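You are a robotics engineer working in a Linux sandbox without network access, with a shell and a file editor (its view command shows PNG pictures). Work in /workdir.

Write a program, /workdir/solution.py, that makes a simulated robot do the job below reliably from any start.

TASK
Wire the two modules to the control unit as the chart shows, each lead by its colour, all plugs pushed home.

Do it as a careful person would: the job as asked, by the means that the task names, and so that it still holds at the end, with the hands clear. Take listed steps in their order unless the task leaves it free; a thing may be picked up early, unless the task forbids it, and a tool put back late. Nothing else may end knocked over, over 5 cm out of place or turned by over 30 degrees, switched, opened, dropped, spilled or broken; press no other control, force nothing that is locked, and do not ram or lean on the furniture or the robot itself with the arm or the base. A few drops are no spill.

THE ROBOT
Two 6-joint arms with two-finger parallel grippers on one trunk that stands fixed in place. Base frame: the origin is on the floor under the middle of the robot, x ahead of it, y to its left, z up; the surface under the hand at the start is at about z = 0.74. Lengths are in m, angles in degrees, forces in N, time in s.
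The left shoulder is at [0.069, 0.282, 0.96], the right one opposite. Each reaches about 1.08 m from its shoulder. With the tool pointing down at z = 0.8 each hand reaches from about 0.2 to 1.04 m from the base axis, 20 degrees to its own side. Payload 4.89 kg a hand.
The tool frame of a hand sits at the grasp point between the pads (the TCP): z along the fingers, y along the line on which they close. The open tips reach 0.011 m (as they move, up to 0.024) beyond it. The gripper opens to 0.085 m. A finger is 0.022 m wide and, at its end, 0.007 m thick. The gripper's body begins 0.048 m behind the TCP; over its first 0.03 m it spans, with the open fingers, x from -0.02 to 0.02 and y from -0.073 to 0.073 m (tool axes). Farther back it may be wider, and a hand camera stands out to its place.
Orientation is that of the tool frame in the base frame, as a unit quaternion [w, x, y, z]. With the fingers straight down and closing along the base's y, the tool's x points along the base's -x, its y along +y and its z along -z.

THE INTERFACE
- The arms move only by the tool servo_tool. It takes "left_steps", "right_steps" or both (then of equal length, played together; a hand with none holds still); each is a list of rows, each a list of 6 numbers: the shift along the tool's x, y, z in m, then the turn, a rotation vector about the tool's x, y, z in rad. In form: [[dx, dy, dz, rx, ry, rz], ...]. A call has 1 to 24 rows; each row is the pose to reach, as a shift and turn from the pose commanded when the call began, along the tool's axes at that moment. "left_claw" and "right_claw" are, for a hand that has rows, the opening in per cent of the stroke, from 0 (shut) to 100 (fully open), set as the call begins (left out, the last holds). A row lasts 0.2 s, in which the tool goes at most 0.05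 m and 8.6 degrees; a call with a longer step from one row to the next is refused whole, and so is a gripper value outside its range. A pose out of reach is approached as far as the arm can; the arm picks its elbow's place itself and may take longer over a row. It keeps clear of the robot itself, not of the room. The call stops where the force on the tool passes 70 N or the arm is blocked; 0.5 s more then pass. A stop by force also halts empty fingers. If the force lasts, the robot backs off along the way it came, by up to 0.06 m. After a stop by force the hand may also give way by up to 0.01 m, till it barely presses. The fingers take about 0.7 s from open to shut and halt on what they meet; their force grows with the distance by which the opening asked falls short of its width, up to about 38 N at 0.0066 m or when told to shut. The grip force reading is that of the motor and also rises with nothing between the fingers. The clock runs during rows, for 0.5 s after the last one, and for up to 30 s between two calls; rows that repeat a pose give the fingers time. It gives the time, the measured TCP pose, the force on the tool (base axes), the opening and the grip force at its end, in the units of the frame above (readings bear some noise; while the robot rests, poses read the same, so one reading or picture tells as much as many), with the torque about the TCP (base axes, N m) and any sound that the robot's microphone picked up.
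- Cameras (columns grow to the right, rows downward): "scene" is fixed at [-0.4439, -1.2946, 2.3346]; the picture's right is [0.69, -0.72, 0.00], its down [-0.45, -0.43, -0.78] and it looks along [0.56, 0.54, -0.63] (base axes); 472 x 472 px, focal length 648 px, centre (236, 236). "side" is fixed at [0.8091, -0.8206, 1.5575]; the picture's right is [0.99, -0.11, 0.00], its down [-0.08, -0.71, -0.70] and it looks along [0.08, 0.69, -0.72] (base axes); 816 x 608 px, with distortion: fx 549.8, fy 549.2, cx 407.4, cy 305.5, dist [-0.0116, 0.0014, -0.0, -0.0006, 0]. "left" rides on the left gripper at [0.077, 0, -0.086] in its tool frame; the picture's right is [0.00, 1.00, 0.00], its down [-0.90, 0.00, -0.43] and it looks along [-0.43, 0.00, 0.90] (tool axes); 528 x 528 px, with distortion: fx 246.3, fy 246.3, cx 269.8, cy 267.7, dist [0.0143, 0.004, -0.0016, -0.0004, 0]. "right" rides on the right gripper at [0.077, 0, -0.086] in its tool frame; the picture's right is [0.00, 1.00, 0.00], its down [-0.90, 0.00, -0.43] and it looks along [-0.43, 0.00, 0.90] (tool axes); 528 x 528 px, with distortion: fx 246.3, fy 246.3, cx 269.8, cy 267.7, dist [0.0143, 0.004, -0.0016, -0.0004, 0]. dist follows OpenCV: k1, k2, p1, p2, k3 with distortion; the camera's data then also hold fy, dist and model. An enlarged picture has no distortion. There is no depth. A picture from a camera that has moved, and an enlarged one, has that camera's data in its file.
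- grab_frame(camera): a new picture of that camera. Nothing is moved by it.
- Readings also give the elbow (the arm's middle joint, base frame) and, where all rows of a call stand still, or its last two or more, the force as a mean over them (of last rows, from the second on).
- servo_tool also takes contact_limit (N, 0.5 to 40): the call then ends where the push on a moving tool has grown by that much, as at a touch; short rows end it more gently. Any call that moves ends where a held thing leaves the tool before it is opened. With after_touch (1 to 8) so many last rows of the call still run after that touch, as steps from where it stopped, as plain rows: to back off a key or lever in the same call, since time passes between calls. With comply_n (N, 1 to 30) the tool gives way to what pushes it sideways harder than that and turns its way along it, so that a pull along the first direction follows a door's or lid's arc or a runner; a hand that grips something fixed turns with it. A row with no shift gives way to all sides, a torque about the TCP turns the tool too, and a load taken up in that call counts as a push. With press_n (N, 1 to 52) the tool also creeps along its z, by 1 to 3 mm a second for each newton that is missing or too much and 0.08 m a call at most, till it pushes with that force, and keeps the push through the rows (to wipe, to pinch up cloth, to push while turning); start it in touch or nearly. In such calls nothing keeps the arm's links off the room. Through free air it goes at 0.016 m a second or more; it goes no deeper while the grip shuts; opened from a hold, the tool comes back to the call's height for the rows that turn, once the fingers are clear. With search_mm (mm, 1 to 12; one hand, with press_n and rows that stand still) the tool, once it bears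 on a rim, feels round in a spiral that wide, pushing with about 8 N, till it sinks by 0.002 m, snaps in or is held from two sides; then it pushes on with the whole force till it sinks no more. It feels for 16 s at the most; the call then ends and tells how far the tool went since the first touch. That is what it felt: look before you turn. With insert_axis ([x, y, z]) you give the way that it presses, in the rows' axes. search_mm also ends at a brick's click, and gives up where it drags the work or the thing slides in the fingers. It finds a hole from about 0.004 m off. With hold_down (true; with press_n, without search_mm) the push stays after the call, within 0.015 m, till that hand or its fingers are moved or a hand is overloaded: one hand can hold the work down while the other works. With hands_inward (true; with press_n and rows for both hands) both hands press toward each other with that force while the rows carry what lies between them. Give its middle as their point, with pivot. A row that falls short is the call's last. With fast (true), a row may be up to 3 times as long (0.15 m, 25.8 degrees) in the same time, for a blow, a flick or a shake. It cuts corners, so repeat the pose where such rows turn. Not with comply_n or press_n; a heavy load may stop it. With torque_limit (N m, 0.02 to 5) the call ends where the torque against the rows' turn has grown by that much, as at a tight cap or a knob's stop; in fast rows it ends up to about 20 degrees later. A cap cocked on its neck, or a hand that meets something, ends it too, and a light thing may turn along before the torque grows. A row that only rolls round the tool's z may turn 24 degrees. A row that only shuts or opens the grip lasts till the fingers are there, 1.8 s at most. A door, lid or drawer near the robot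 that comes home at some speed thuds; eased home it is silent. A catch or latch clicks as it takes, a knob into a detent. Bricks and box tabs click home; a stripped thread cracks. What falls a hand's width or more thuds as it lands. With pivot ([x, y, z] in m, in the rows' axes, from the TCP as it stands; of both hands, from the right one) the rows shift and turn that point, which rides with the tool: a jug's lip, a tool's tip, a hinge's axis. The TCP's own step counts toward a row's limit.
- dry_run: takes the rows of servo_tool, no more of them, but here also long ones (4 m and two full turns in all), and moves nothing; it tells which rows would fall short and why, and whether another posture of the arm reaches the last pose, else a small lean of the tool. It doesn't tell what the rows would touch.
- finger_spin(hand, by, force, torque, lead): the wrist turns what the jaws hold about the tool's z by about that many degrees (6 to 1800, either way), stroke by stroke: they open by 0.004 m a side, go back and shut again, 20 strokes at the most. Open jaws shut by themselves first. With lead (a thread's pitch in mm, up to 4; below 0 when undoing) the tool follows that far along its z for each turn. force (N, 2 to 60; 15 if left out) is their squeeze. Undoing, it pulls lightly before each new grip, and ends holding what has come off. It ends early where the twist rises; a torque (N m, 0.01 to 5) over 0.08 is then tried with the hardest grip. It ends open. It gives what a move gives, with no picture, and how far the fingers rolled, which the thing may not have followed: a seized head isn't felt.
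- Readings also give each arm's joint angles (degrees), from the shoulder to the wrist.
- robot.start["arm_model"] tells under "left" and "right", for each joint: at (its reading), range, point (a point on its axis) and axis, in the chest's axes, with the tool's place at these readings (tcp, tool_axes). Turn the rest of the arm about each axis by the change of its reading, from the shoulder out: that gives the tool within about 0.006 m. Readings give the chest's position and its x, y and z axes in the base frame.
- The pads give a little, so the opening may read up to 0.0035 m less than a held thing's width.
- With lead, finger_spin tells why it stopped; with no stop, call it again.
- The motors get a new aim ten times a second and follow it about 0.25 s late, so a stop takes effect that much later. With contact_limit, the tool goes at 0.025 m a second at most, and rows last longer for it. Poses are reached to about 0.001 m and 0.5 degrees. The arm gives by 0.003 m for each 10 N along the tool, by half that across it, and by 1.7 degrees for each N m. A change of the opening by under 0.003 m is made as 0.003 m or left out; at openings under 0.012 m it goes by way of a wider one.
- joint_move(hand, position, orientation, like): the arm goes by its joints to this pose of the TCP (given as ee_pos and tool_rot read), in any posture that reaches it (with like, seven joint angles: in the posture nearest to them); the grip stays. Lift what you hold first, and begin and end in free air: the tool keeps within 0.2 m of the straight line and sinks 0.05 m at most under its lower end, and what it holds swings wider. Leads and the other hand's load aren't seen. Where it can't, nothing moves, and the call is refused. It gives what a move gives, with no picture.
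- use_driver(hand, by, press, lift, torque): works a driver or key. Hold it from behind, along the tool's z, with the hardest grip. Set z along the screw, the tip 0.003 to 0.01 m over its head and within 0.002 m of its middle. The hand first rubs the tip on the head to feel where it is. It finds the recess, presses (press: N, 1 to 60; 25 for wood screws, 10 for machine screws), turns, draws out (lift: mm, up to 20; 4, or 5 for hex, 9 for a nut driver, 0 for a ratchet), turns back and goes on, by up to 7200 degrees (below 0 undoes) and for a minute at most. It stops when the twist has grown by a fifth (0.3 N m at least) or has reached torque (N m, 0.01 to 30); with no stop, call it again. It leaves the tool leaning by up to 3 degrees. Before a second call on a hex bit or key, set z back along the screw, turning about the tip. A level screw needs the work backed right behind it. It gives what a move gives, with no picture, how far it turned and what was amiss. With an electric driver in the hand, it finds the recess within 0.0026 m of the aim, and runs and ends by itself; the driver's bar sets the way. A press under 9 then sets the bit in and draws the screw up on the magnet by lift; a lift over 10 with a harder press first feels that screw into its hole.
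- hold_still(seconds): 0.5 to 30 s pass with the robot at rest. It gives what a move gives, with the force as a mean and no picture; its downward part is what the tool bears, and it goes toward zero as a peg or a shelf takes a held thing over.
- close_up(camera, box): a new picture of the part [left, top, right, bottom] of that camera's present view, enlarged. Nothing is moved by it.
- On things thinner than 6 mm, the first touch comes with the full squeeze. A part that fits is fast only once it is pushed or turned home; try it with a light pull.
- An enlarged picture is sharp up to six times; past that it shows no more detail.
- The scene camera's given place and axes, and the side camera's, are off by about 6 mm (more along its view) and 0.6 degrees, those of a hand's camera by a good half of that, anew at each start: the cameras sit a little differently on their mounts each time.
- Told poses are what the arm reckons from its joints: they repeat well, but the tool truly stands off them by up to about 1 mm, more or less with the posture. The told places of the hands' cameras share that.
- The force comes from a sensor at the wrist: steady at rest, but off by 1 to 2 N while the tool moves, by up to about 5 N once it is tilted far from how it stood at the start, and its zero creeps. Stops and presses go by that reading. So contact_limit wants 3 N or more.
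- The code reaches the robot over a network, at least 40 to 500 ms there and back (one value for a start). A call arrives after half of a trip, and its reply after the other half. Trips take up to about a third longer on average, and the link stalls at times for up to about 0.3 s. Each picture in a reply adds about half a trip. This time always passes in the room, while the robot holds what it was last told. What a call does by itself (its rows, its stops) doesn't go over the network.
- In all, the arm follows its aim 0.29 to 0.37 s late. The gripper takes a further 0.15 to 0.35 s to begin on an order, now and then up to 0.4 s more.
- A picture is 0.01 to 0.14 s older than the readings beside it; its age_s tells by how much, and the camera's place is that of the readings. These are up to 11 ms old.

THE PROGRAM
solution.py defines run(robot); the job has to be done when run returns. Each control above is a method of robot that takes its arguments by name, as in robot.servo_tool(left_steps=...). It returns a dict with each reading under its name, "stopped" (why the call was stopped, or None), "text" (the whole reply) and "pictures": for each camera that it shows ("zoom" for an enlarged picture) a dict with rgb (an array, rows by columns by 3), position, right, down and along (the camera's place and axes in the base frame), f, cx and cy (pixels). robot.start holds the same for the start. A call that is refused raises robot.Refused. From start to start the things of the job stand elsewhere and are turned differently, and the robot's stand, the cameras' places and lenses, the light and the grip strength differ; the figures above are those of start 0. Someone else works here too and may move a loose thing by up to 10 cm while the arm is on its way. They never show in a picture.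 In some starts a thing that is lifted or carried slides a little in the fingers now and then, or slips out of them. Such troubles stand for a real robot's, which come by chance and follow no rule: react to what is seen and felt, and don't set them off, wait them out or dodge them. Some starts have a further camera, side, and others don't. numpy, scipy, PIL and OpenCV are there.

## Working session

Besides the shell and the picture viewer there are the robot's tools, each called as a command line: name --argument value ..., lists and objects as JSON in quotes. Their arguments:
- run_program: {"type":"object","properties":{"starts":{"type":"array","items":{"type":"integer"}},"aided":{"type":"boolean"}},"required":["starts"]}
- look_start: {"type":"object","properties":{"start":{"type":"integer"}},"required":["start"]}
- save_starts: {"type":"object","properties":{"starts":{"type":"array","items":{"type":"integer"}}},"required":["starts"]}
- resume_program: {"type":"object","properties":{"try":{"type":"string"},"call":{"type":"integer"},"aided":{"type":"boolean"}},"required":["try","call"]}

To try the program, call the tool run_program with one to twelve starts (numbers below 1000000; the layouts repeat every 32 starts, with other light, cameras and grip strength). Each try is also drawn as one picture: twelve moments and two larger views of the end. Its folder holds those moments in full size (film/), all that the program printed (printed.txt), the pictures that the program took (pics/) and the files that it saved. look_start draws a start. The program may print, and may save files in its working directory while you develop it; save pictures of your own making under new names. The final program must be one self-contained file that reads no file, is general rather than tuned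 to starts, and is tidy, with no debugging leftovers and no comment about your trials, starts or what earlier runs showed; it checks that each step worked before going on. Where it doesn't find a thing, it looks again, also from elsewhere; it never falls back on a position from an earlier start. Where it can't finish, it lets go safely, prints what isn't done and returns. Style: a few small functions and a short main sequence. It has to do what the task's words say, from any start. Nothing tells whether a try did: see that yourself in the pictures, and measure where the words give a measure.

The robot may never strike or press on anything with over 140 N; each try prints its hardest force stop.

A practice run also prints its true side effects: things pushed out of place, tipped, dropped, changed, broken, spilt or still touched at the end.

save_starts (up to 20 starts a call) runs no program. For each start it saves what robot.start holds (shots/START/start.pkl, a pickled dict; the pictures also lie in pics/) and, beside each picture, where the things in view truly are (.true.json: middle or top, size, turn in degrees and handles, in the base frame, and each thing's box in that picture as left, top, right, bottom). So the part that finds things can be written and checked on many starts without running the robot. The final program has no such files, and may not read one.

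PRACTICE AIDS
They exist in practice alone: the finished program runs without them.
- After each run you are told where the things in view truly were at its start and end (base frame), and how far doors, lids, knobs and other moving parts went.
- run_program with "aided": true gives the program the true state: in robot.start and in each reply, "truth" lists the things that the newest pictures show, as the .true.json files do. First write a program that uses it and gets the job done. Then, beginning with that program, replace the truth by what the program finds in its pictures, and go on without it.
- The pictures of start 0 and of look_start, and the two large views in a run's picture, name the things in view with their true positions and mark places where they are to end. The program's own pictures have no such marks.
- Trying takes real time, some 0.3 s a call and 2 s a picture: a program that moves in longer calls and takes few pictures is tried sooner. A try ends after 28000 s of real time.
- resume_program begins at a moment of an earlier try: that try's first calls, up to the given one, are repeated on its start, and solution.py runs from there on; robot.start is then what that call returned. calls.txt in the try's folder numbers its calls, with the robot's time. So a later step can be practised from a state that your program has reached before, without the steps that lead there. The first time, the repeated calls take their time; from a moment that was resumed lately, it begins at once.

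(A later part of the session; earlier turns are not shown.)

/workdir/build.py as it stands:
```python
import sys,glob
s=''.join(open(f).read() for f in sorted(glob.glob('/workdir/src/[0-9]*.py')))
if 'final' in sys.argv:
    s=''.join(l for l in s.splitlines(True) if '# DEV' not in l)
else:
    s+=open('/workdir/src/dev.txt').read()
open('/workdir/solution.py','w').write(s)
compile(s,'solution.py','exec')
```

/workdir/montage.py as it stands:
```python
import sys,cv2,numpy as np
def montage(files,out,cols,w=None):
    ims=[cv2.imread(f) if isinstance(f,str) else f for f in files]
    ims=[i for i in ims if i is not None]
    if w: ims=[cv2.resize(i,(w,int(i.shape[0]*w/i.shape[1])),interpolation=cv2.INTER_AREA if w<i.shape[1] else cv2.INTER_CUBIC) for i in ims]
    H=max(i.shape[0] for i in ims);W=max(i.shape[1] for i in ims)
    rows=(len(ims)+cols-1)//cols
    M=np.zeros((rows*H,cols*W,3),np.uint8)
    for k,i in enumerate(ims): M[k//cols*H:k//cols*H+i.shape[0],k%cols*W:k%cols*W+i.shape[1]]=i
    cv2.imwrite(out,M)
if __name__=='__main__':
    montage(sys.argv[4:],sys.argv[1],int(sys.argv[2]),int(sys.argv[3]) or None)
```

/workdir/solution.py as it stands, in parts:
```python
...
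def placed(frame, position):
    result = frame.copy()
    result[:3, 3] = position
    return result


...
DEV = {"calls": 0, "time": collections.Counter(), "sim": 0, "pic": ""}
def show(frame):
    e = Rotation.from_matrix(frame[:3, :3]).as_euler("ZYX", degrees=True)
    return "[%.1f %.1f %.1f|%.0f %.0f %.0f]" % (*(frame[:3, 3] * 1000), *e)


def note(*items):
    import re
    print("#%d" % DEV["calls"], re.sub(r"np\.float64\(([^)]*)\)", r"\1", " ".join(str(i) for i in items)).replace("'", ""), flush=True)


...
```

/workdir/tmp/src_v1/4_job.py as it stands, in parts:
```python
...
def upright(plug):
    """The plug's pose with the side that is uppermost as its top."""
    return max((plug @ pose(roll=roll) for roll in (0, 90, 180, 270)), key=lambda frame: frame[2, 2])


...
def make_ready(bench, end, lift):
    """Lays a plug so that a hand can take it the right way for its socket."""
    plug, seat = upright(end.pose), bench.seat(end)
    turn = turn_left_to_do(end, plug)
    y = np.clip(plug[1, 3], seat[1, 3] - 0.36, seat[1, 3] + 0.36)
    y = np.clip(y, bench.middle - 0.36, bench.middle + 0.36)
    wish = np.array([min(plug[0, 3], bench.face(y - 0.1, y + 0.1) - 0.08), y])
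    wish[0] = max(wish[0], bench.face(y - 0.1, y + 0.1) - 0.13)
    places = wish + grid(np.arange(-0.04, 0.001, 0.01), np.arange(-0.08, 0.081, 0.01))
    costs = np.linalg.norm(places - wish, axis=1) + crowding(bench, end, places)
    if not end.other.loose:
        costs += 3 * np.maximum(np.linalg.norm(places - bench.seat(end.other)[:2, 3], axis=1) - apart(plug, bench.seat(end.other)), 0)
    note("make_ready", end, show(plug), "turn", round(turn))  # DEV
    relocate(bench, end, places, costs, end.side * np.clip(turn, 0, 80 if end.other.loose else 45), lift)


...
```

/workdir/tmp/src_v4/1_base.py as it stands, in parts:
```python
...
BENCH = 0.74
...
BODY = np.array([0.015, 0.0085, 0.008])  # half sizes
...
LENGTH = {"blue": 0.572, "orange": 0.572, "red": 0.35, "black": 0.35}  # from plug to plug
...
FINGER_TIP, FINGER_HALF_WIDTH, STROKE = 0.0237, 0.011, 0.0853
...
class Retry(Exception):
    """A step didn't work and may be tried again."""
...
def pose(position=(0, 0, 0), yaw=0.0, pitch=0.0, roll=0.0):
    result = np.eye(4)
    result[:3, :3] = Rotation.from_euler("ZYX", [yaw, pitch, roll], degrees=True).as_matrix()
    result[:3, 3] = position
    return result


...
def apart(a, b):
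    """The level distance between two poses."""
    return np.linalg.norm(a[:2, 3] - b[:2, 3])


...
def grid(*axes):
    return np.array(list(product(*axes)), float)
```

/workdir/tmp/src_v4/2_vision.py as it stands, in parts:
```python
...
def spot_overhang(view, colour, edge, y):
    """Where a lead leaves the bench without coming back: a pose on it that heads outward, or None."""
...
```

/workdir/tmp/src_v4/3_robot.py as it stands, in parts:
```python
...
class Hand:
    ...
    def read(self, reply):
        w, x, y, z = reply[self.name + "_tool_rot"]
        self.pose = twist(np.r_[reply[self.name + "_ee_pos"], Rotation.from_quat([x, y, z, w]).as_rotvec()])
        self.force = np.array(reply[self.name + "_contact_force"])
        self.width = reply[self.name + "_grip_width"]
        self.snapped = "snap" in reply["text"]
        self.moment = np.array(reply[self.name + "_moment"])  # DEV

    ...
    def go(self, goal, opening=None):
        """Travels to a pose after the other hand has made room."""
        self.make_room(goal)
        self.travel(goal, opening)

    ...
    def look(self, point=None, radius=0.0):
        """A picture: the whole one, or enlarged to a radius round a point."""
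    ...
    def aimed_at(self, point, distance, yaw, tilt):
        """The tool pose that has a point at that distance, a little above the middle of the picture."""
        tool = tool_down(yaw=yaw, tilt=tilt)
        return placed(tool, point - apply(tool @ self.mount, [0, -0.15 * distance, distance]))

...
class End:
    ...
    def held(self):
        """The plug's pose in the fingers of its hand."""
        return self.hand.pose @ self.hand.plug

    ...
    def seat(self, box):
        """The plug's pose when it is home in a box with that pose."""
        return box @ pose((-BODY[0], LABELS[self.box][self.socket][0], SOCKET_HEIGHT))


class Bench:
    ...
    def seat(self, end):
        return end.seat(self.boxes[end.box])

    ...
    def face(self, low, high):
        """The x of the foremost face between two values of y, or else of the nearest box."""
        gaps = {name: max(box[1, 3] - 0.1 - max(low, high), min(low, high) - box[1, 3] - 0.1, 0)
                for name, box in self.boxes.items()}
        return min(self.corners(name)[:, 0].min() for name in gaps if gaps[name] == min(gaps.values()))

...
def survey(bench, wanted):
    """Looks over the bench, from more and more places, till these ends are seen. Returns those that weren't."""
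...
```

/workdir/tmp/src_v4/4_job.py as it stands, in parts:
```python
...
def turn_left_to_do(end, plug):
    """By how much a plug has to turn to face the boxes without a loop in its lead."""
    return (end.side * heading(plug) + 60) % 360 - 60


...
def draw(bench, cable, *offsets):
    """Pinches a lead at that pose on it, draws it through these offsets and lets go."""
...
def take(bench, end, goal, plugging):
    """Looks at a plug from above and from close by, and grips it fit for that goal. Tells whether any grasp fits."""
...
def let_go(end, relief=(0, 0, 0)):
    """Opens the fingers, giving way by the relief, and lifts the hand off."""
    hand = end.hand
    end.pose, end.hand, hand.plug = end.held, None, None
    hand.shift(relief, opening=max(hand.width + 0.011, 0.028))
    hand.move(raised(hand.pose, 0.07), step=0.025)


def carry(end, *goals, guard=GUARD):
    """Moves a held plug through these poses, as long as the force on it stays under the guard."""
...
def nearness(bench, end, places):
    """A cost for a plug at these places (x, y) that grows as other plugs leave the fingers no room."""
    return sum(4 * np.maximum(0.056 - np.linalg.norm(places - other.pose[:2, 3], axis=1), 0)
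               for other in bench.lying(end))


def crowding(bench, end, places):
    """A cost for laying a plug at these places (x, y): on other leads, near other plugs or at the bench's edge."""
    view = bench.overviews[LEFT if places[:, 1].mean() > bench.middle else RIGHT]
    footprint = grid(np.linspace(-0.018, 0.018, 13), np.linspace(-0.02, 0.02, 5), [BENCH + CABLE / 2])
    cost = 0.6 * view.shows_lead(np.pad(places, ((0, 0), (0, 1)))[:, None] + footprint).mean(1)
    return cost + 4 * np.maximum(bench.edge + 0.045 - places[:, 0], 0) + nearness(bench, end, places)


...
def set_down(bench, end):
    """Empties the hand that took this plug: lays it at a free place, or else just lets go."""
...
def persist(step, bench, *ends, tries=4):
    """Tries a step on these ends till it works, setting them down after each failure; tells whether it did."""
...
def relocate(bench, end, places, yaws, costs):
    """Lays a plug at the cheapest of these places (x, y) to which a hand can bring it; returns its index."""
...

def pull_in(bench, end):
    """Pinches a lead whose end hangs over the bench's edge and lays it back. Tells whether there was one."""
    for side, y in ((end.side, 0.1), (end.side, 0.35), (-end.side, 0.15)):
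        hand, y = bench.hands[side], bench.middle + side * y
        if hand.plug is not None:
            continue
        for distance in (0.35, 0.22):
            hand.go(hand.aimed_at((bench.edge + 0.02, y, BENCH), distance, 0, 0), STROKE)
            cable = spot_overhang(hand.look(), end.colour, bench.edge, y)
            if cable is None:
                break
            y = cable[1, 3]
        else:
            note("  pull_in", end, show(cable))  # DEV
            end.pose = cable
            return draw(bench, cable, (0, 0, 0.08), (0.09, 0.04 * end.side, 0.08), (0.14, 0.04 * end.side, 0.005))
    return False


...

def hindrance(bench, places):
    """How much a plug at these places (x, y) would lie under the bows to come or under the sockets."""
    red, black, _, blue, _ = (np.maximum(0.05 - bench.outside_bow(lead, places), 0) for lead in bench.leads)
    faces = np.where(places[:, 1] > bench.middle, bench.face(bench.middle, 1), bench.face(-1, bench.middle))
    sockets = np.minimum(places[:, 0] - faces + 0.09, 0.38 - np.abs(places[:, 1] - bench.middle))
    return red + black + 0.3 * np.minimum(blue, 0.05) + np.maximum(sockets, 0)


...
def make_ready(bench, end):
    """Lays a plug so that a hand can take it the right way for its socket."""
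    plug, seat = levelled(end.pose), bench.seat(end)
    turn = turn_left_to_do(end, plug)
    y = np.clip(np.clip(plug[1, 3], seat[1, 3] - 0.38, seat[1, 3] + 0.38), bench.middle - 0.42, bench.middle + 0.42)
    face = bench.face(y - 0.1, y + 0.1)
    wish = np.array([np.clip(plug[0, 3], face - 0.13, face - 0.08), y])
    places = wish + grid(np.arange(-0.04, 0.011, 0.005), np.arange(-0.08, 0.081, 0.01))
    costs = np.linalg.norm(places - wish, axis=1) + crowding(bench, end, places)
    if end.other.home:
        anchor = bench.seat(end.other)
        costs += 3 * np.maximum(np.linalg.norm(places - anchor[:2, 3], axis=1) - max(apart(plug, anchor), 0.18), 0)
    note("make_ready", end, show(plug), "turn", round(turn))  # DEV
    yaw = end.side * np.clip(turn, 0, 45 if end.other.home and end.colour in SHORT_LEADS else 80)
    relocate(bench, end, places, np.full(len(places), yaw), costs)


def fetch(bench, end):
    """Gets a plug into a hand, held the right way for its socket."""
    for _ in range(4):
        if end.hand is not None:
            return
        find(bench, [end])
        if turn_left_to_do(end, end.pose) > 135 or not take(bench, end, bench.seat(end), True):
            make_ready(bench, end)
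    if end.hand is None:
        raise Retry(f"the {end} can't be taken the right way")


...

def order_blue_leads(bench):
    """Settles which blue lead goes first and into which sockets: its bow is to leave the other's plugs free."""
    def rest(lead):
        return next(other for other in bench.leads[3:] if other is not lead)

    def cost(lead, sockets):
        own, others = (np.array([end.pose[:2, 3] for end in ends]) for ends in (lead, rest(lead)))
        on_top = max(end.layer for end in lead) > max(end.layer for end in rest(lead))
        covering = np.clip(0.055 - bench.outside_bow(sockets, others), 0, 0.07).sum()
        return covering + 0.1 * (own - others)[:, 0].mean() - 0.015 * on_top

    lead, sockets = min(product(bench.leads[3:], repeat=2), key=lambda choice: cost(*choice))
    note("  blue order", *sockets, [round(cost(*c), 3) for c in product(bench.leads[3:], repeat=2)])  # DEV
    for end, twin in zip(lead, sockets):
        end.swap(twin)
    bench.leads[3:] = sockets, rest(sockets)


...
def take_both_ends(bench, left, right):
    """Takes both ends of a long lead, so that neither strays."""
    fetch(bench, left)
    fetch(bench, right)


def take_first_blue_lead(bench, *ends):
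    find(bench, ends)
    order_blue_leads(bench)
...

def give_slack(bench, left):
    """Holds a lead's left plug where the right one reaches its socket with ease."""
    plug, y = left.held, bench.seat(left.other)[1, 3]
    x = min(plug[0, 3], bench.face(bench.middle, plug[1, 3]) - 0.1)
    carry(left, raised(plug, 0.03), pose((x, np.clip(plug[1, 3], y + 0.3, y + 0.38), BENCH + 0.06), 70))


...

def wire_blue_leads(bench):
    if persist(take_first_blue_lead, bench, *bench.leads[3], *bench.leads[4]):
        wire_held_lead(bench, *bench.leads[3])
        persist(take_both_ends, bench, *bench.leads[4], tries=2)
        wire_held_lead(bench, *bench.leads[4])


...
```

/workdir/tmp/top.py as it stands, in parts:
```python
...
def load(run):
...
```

View /workdir/tmp/m.png

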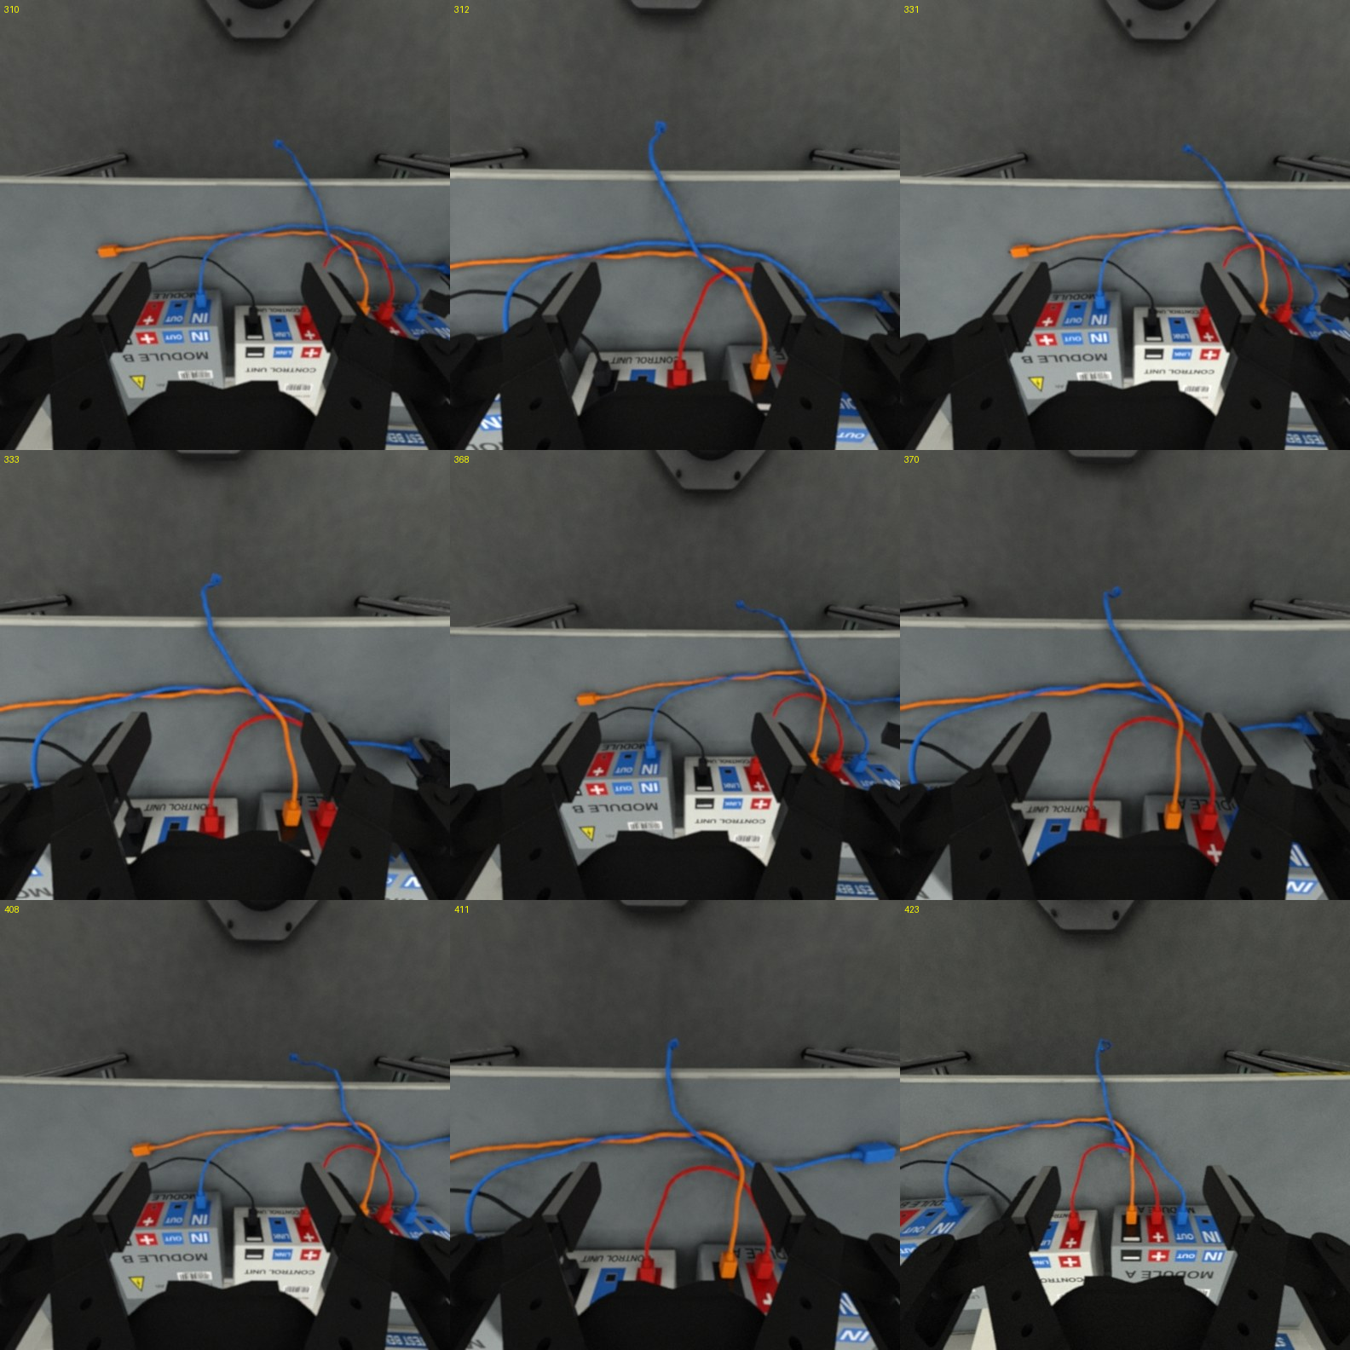

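```bash
cd /workdir; python3 tmp/top.py tmp/m.png "take_first_blue_lead blue plug for A OUT 0" runs/012_start{32,34,37,38,39,40,41,43,44,45,46}
```

```text
(no output)
```

View /workdir/tmp/m.png

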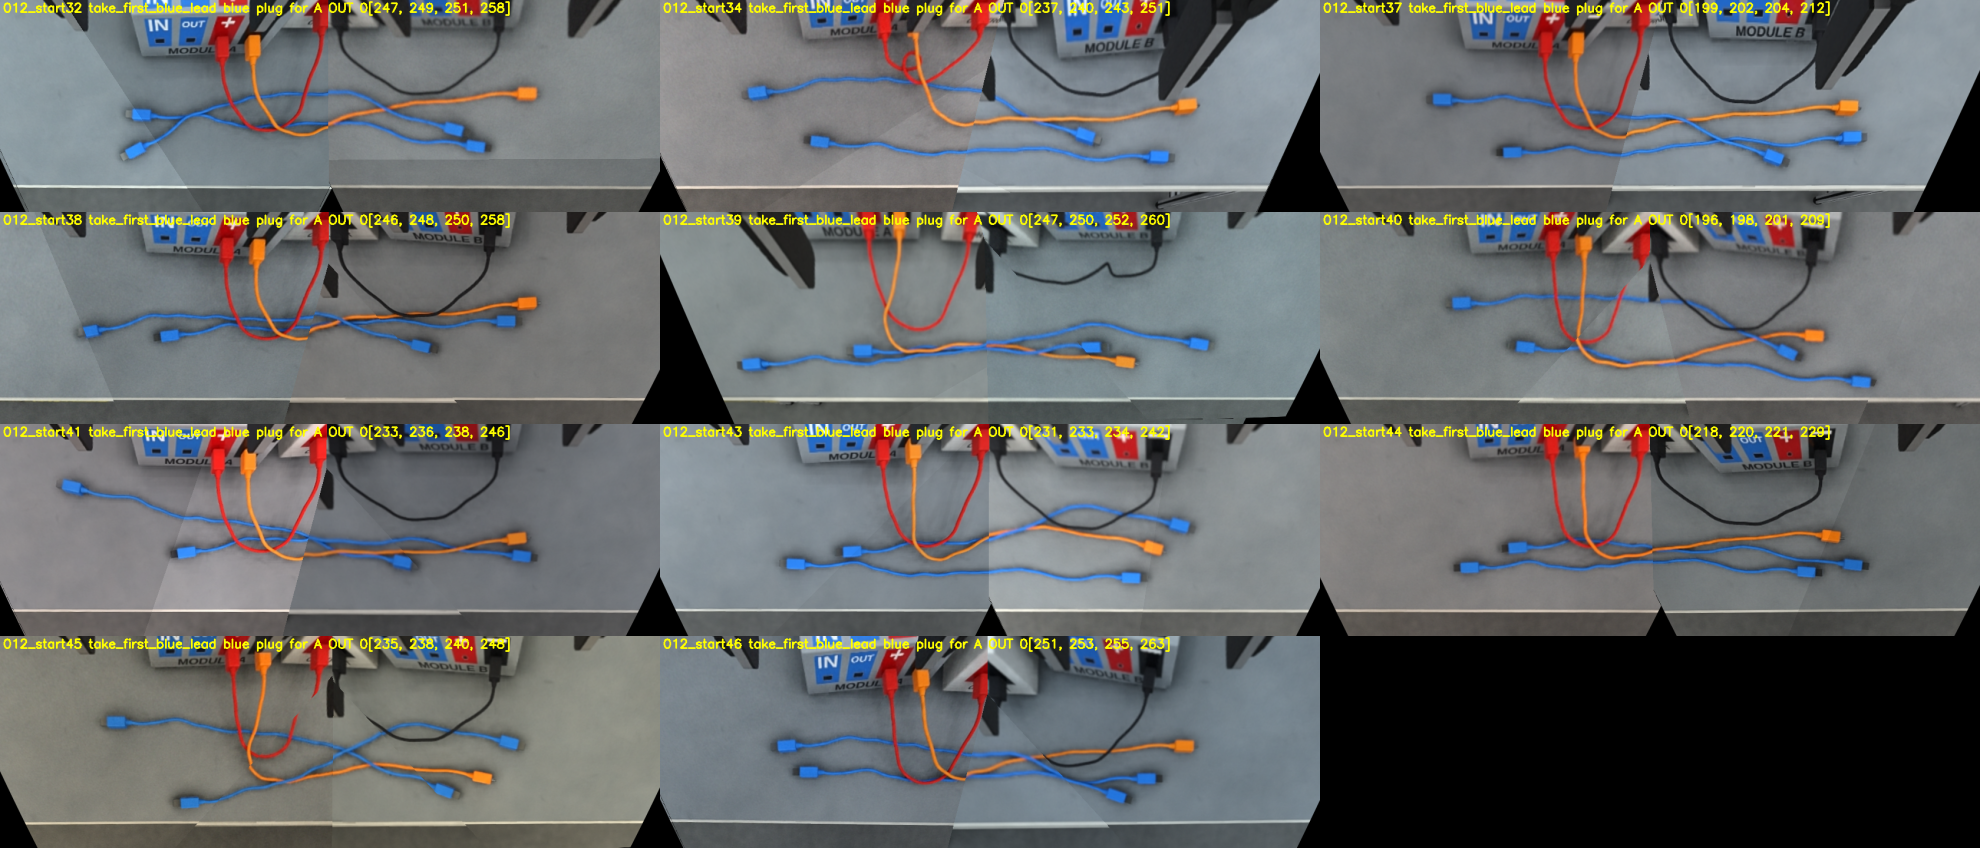

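```bash
cd /workdir; python3 - <<'E'
import re,glob,numpy as np
for f in sorted(glob.glob('runs/01[012]_start*/log.txt')):
    out=[]
    last={}
    for l in open(f):
        m=re.search(r'#(\d+)\s+box (\w+) \[(\S+) (\S+) (\S+)\|(\S+) .*\] (\S+)',l)
        if m and (np.hypot(float(m[3]),float(m[4]))>6 or float(m[7])<0.25): out.append('box'+m[2]+'#%s(%s,%s,%s;%s)'%(m[1],m[3],m[4],m[6],m[7]))
        if "isn't where" in l or 'search_box' in l: out.append(l.strip()[:60])
    print(f[5:-8],out[:6])
E
ls runs/012_start37; tail -20 runs/012_start37/printed.txt | cut -c1-300
```

```text
010_start0 ['boxA#336(0.6,-0.7,0;0.18)']
010_start1 ['boxunit#168(-3.1,-1.3,-1;0.19)', 'boxB#197(-0.1,-1.3,-0;0.24)', 'boxB#218(7.6,-3.3,3;0.58)', 'boxB#273(0.5,-1.9,-0;0.24)', 'boxA#287(0.5,-1.1,-0;0.23)', 'boxA#386(0.2,-0.6,0;0.22)']
010_start2 ['boxA#236(0.3,0.7,0;0.24)', 'boxA#330(0.3,-0.7,0;0.2)', 'boxB#383(-6.5,2.6,1;0.1)', '#384   search_box B [861.1 -113.6 741.1|7 0 0] 0.8']
010_start3 ['boxunit#333(-1.2,2.4,1;0.11)', '#334   search_box unit [871.1 -4.6 740.7|-0 0 0] 0.77', 'boxA#337(4.4,-1.4,-0;0.14)', '#338   search_box A [851.2 211.1 743.0|-17 0 0] 0.1', "box A isn't where it was", 'boxA#352(0.6,-0.1,0;0.2)']
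010_start4 ['boxA#118(9.1,-1.7,1;0.7)', 'boxunit#180(6.9,-0.2,1;0.64)', 'boxA#219(4.0,1.4,0;0.18)', "the blue plug for unit LINK isn't where it was", "the blue plug for unit LINK isn't where it was", "the blue plug for unit LINK isn't where it was"]
010_start5 ['boxA#288(0.5,-0.7,0;0.2)']
011_start10 ['boxunit#320(9.1,-0.1,0;0.78)']
011_start11 []
011_start12 []
011_start13 []
011_start14 ['boxunit#83(6.9,1.6,-1;0.69)', 'boxunit#145(6.9,-1.2,1;0.66)', 'boxA#371(-1.1,0.4,1;0.06)', '#372   search_box A [820.2 226.2 741.0|2 0 0] 0.68']
011_start15 ['boxunit#95(-2.9,-0.4,2;0.08)', 'boxunit#113(1.9,2.5,-1;0.09)']
011_start33 []
011_start4 []
011_start6 []
011_start7 []
011_start8 []
011_start9 ['boxA#310(7.3,6.8,-10;0.04)', '#311   search_box A None 0', "box A isn't where it was", 'boxunit#314(0.8,-0.2,1;0.01)', '#315   search_box unit [772.6 108.6 741.2|34 0 0] 0.07', "box unit isn't where it was"]
012_start32 []
012_start34 []
012_start35 ["the blue plug for unit LINK isn't where it was"]
012_start37 []
012_start38 []
012_start39 []
012_start40 []
012_start41 []
012_start43 ['#7   search_box A [860.7 216.0 740.6|3 0 0] 0.77', '#22   search_box unit [876.3 3.3 741.2|0 0 0] 0.79']
012_start44 []
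012_start45 []
012_start46 ['boxunit#359(1.5,-1.1,2;0.09)', '#360   search_box unit [835.6 3.2 740.7|-2 0 0] 0.73', 'boxA#388(-4.9,1.5,1;0.06)', '#389   search_box A [839.4 219.1 741.1|2 0 0] 0.76']
calls
calls.txt
film
film.png
kept
log.txt
pics
printed.txt
solution.py
the left hand was caught on its way
the left hand was caught on its way
stopped in row 3 (left hand): the held thing left the tool; the commanded pose is now the measured one
the blue plug for A IN slipped out #380 real time 18:37:56 1453 {servo_tool: 1314, grab_frame: 26, close_up: 77}
```

```bash
cd /workdir; python3 - <<'E'
import re,glob,numpy as np
for f in sorted(glob.glob('runs/01[12]_start*/log.txt')):
    out=[];known={};prev=None
    for l in open(f):
        if ' survey ' in l:
            known={c:[tuple(map(float,p)) for p in re.findall(r'\(\[(\S+) (\S+) \S+\|',body)] for c,body in re.findall(r'(red|black|orange|blue): \[(.*?)\)\]',l)}; prev=None
        m=re.search(r'#(\d+)\s+examine (\w+) .*?\[(\S+) (\S+) \S+\|',l)
        if m:
            p=np.array([float(m[3]),float(m[4])]); ref=[prev] if prev is not None else known.get(m[2],[])
            d=min([np.hypot(*(p-r)) for r in ref],default=0)
            if d>12: out.append('%s#%s:%.0f'%(m[2],m[1],d))
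            prev=p
        if 'gripped' in l: prev=None
    print(f[5:-8],out[:8])
E
```

```text
011_start10 ['blue#44:572']
011_start11 []
011_start12 ['blue#43:464']
011_start13 ['blue#43:174']
011_start14 []
011_start15 ['blue#44:534']
011_start33 []
011_start4 []
011_start6 []
011_start7 []
011_start8 []
011_start9 ['red#331:31', 'red#333:15', 'red#347:27', 'red#373:62', 'red#379:55', 'red#390:42', 'black#440:21', 'blue#717:12']
012_start32 []
012_start34 []
012_start35 ['blue#453:46']
012_start37 []
012_start38 []
012_start39 []
012_start40 []
012_start41 []
012_start43 []
012_start44 []
012_start45 []
012_start46 []
```

```bash
cd /workdir; python3 - <<'E'
import re
p='src/4_job.py'; s=open(p).read()

# --- pull in
a=s.index('def pull_in(bench, end):'); b=s.index('def hindrance(bench, places):')
s=s[:a]+'''def find_overhang(bench, end):
    """Where a lead of that end's colour leaves the bench without coming back, or None."""
    for side, y in ((end.side, 0.1), (end.side, 0.35), (-end.side, 0.15)):
        hand, y = bench.hands[side], bench.middle + side * y
        if hand.plug is not None:
            continue
        for distance in (0.35, 0.22):
            hand.go(hand.aimed_at((bench.edge + 0.02, y, BENCH), distance, 0, 0), STROKE)
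            cable = spot_overhang(hand.look(), end.colour, bench.edge, y)
            if cable is None:
                break
            y = cable[1, 3]
        else:
            return cable
    return None


def pull_in_by_plug(bench, end, cable):
    """Draws a loose lead along by this end till its other end has come up to that pose at the edge."""
    spot = cable[:2, 3]
    ys = spot[1] + np.sign(end.pose[1, 3] - spot[1]) * np.arange(0.2, 0.62, 0.01)
    places = grid(bench.face(-1, 1) - np.arange(0.08, 0.15, 0.01), ys[np.abs(ys - bench.middle) < 0.64])
    short = np.abs(LENGTH[end.colour] + 0.01 - np.linalg.norm(places - spot, axis=1))
    yaws = np.degrees(np.arctan2(*(places - spot).T[::-1]))
    relocate(bench, end, places, yaws, 3 * short + crowding(bench, end, places) - 0.2 * places[:, 0])


def pull_in_by_cable(bench, end, cable):
    """Pinches a lead at that pose at the edge and draws it in, within reach of this end, which is home."""
    spot, anchor = cable[:2, 3], bench.seat(end)[:2, 3]
    reach = np.linalg.norm(spot - anchor)
    places = grid([bench.face(-1, 1) - 0.1], spot[1] + np.arange(-0.35, 0.351, 0.01))
    costs = np.abs(LENGTH[end.colour] + 0.04 - reach - np.linalg.norm(places - spot, axis=1))
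    costs += 10 * np.maximum(np.linalg.norm(places - anchor, axis=1) - reach + 0.03, 0)
    x, y = places[costs.argmin()] - spot
    draw(bench, cable, (0.03, 0.1 * y, 0.03), (x, y / 2, 0.075), (x, y, 0.06))


def find(bench, ends):
    """Makes sure of where these ends lie, and brings back any that hang over the edge."""
    for _ in range(4):
        missing = survey(bench, ends)
        if not missing:
            return
        end, cable = missing[0], find_overhang(bench, missing[0])
        if cable is None:
            break
        note("  pull_in", end, show(cable))  # DEV
        end.pose, end.seen = cable, False
        set_down(bench, end.other)
        if survey(bench, [end.other]):
            break
        (pull_in_by_cable if end.other.home else pull_in_by_plug)(bench, end.other, cable)
    raise Retry(f"the {missing[0]} isn't seen")


'''+s[b:]

# --- make_ready
s=s.replace('''    if end.other.home:
        anchor = bench.seat(end.other)
        costs += 3 * np.maximum(np.linalg.norm(places - anchor[:2, 3], axis=1) - max(apart(plug, anchor), 0.18), 0)
''','''    if not end.other.loose:
        anchor = bench.seat(end.other) if end.other.home else end.other.held
        reach = max(apart(plug, anchor), 0.18) if end.other.home else apart(plug, anchor) - 0.015
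        costs += 5 * np.maximum(np.linalg.norm(places - anchor[:2, 3], axis=1) - reach, 0)
''')

# --- fetch
s=s.replace('''def fetch(bench, end):
    """Gets a plug into a hand, held the right way for its socket."""
    for _ in range(4):
        if end.hand is not None:
            return
        find(bench, [end])
        if turn_left_to_do(end, end.pose) > 135 or not take(bench, end, bench.seat(end), True):
            make_ready(bench, end)
''','''def untwist_lead(end):
    """Lets go of a plug a little above the bench, so that its twisted lead rolls it upright."""
    note("  untwist", end)  # DEV
    carry(end, pose((0, -0.01 * end.side, 0.025)) @ end.held)
    let_go(end)


def fetch(bench, end):
    """Gets a plug into a hand, held the right way for its socket. A blue one is keyed, and narrower on its side."""
    for attempt in range(4):
        if end.hand is not None:
            return
        find(bench, [end])
        if turn_left_to_do(end, end.pose) > 135 or not take(bench, end, bench.seat(end), True):
            make_ready(bench, end)
        elif end.colour == "blue" and end.hand.width < 2 * BODY[2] + 0.0003 and attempt < 2:
            untwist_lead(end)
''')

# --- order
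s=s.replace('''def order_blue_leads(bench):
    """Settles which blue lead goes first and into which sockets: its bow is to leave the other's plugs free."""
''','''def cross(leads):
    """Whether the straight lines between the plugs of two leads cross or come close."""
    lines = np.array([[end.pose[:2, 3] for end in lead[::-1]] for lead in leads])
    shared = lines[:, 0, 1].max(), lines[:, 1, 1].min()
    gaps = np.subtract(*(np.interp(shared, line[:, 1], line[:, 0]) for line in lines))
    return gaps.min() < 0.02 and gaps.max() > -0.02


def order_blue_leads(bench):
    """Settles which blue lead goes first, and where: it is to lie on top and to leave the other's plugs free."""
''')
s=s.replace("return covering + 0.1 * (own - others)[:, 0].mean() - 0.015 * on_top","return covering + 0.1 * (own - others)[:, 0].mean() - on_top * (0.07 if cross(bench.leads[3:]) else 0.015)")
s=s.replace('''note("  blue order", *sockets,''','''note("  blue order", *sockets, cross(bench.leads[3:]), [e.layer for e in bench.ends[6:]],''')

s=s.replace('''    """Takes both ends of a long lead, so that neither strays."""
    fetch(bench, left)
    fetch(bench, right)
''','''    """Takes both ends of a long lead, so that neither strays."""
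    find(bench, [left, right])
    fetch(bench, left)
    fetch(bench, right)
    if left.hand is None:
        raise Retry(f"the {left} had to be set down")
''')

a=s.index('def give_slack(bench, left):'); b=s.index('def wire_blue_leads(bench):')
s=s[:a]+'''def hold_up(bench, end, y):
    """Lifts a held plug to that y, in front of the sockets."""
    plug = end.held
    x = min(plug[0, 3], bench.face(bench.middle, plug[1, 3]) - 0.1)
    carry(end, pose((0, -0.01 * end.side, 0.03)) @ plug, pose((x, y, BENCH + 0.06), 70 * end.side))


def give_slack(bench, left, right):
    """Holds a lead's left plug where the right one reaches its socket with ease, without pulling it taut."""
    y = np.clip(left.held[1, 3], *(bench.seat(right)[1, 3] + np.array([0.3, 0.38])))
    if y > left.held[1, 3] - 0.02:
        hold_up(bench, right, right.held[1, 3] + y - left.held[1, 3] + 0.04)
    hold_up(bench, left, y)


def wire_held_lead(bench, left, right):
    if left.hand is not None:
        persist(give_slack, bench, left, right, tries=1)
    persist(connect, bench, right)
    persist(connect, bench, left)


'''+s[b:]
open(p,'w').write(s)
E
python3 build.py; python3 - <<'E'
import json,glob
f=sorted(glob.glob('/workdir/shots/*/pics/*scene*.true.json'))[0]
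d=json.load(open(f)); d=d['things'] if isinstance(d,dict) else d
for t in d: print({k:t[k] for k in t if k in('name','centre','size','top')})
E
```

```text
{'name': 'red lead', 'centre': [0.912, 0.479, 0.744]}
{'name': 'red plug', 'centre': [0.811, 0.463, 0.748], 'size': [0.017, 0.016, 0.05]}
{'name': 'red plug', 'centre': [0.846, 0.402, 0.748], 'size': [0.017, 0.016, 0.05]}
{'name': 'blue lead', 'centre': [0.81, 0.064, 0.743]}
{'name': 'blue plug', 'centre': [0.79, 0.349, 0.748], 'size': [0.017, 0.016, 0.053]}
{'name': 'blue plug', 'centre': [0.847, -0.22, 0.748], 'size': [0.017, 0.016, 0.053]}
{'name': 'black lead', 'centre': [0.97, -0.521, 0.744]}
{'name': 'black plug', 'centre': [0.917, -0.434, 0.748], 'size': [0.017, 0.016, 0.05]}
{'name': 'black plug', 'centre': [0.873, -0.489, 0.748], 'size': [0.017, 0.016, 0.05]}
{'name': 'blue lead', 'centre': [0.71, 0.032, 0.743]}
{'name': 'blue plug', 'centre': [0.751, 0.316, 0.748], 'size': [0.017, 0.016, 0.053]}
{'name': 'blue plug', 'centre': [0.671, -0.252, 0.748], 'size': [0.017, 0.016, 0.053]}
{'name': 'orange lead', 'centre': [0.794, -0.091, 0.743]}
{'name': 'orange plug', 'centre': [0.761, 0.191, 0.748], 'size': [0.017, 0.016, 0.05]}
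{'name': 'orange plug', 'centre': [0.84, -0.372, 0.748], 'size': [0.017, 0.016, 0.05]}
{'name': 'first string module', 'centre': [0.925, 0.222, 0.786], 'size': [0.2, 0.2, 0.093]}
```

View /workdir/start0/pics/000_scene.png

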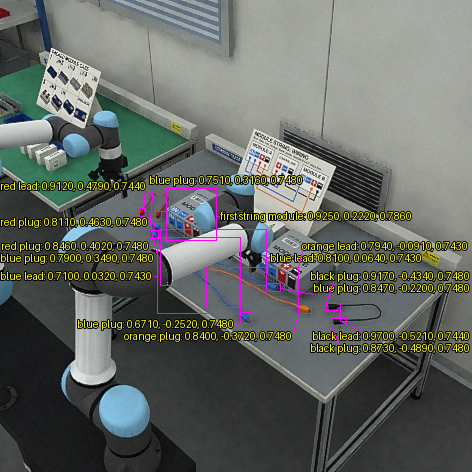

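```bash
cd /workdir; python3 - <<'E'
p='src/4_job.py'; s=open(p).read()
s=s.replace("ys[np.abs(ys - bench.middle) < 0.64])","ys)")
s=s.replace('''    return cost + 4 * np.maximum(bench.edge + 0.045 - places[:, 0], 0) + nearness(bench, end, places)
''','''    cost += 4 * np.maximum(bench.edge + 0.045 - places[:, 0], 0)
    return cost + 10 * np.maximum(np.abs(places[:, 1] - bench.middle) - 0.56, 0) + nearness(bench, end, places)
''')
open(p,'w').write(s)
E
ls shots | tr '\n' ' '
```

```text
0 1 10 11 12 13 14 15 2 3 4 5 6 7 8 9 
```

save_starts --starts '[35,67,72,76,75]'

```text
shots/35: start.pkl, pics/000_scene.true.json, pics/000_right.true.json, pics/000_left.true.json, pics/000_side.true.json
shots/67: start.pkl, pics/000_scene.true.json, pics/000_right.true.json, pics/000_left.true.json, pics/000_side.true.json
shots/72: start.pkl, pics/000_scene.true.json, pics/000_right.true.json, pics/000_left.true.json, pics/000_side.true.json
shots/76: start.pkl, pics/000_scene.true.json, pics/000_right.true.json, pics/000_left.true.json, pics/000_side.true.json
shots/75: start.pkl, pics/000_scene.true.json, pics/000_right.true.json, pics/000_left.true.json, pics/000_side.true.json
```

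```bash
cd /workdir; python3 - <<'E'
import pickle,numpy as np
for n in (3,35,67,8,72,76,75):
    s=pickle.load(open(f'shots/{n}/start.pkl','rb'))
    print(n,s['left_ee_pos'],s['pictures']['left']['f'],s['pictures']['right']['f'],np.round(s['pictures']['scene']['position'],4))
E
```

```text
3 [0.6368, 0.2985, 1.1037] 246.3 246.3 [0.1828 0.9509 1.6493]
35 [0.5799, 0.3083, 1.0854] 246.3 246.3 [0.5402 0.562  1.7109]
67 [0.5732, 0.2844, 1.041] 246.3 246.3 [ 0.6199 -0.614   1.7134]
8 [0.5224, 0.2044, 1.0839] 246.3 246.3 [0.5212 0.7044 1.9111]
72 [0.5495, 0.1103, 1.0681] 246.3 246.3 [0.6245 0.4944 1.6479]
76 [0.5103, 0.2316, 1.116] 246.3 246.3 [0.6617 0.6644 1.6853]
75 [0.5224, 0.2032, 1.1236] 246.3 246.3 [0.6315 0.5443 1.7131]
```

```bash
cd /workdir; cat > src/hooks.txt <<'E'


# ---- provoked troubles (development only)
hooked_run = run


def overhang_hook(length):
    original = wire_blue_leads

    def hooked(bench):
        original(bench)
        end = bench.leads[2][1]
        note("== HOOK overhang", length)
        fetch(bench, end)
        anchor = bench.seat(end.other)[:2, 3]
        spot = np.array([bench.edge, anchor[1] - np.sqrt(max((0.55 - length) ** 2 - (anchor[0] - bench.edge) ** 2, 0))])
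        p = end.held
        carry(end, placed(p, (p[0, 3] - 0.01, p[1, 3] + 0.02, BENCH + 0.05)), pose((bench.edge - 0.06, spot[1] - 0.03, BENCH + 0.05), -130),
              pose((bench.edge - 0.08, spot[1] - 0.04, BENCH - 0.01), -150))
        let_go(end)
        end.pose = p
    globals()["wire_blue_leads"] = hooked


def run(robot):
    key = round(robot.start["left_ee_pos"][0], 3), round(robot.start["left_ee_pos"][1], 3)
    g = globals()
    def near(x, y): return abs(key[0] - x) + abs(key[1] - y) < 0.003
    if near(0.5799, 0.3083):
        g["cross"] = lambda leads: False
    if near(0.5495, 0.1103):
        overhang_hook(0.12)
    if near(0.5103, 0.2316):
        overhang_hook(0.22)
    if near(0.5224, 0.2032):
        original = hindrance
        g["hindrance"] = lambda bench, places: 0 * original(bench, places)
    hooked_run(robot)
E
python3 - <<'E'
s=open('build.py').read()
s=s.replace("open('/workdir/solution.py','w')","if 'hooks' in sys.argv: s+=open('/workdir/src/hooks.txt').read()\nopen('/workdir/solution.py','w')")
open('build.py','w').write(s)
E
python3 build.py hooks; python3 -c "import solution"; python3 -m pyflakes solution.py 2>/dev/null | head
```

```text
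(no output)
```

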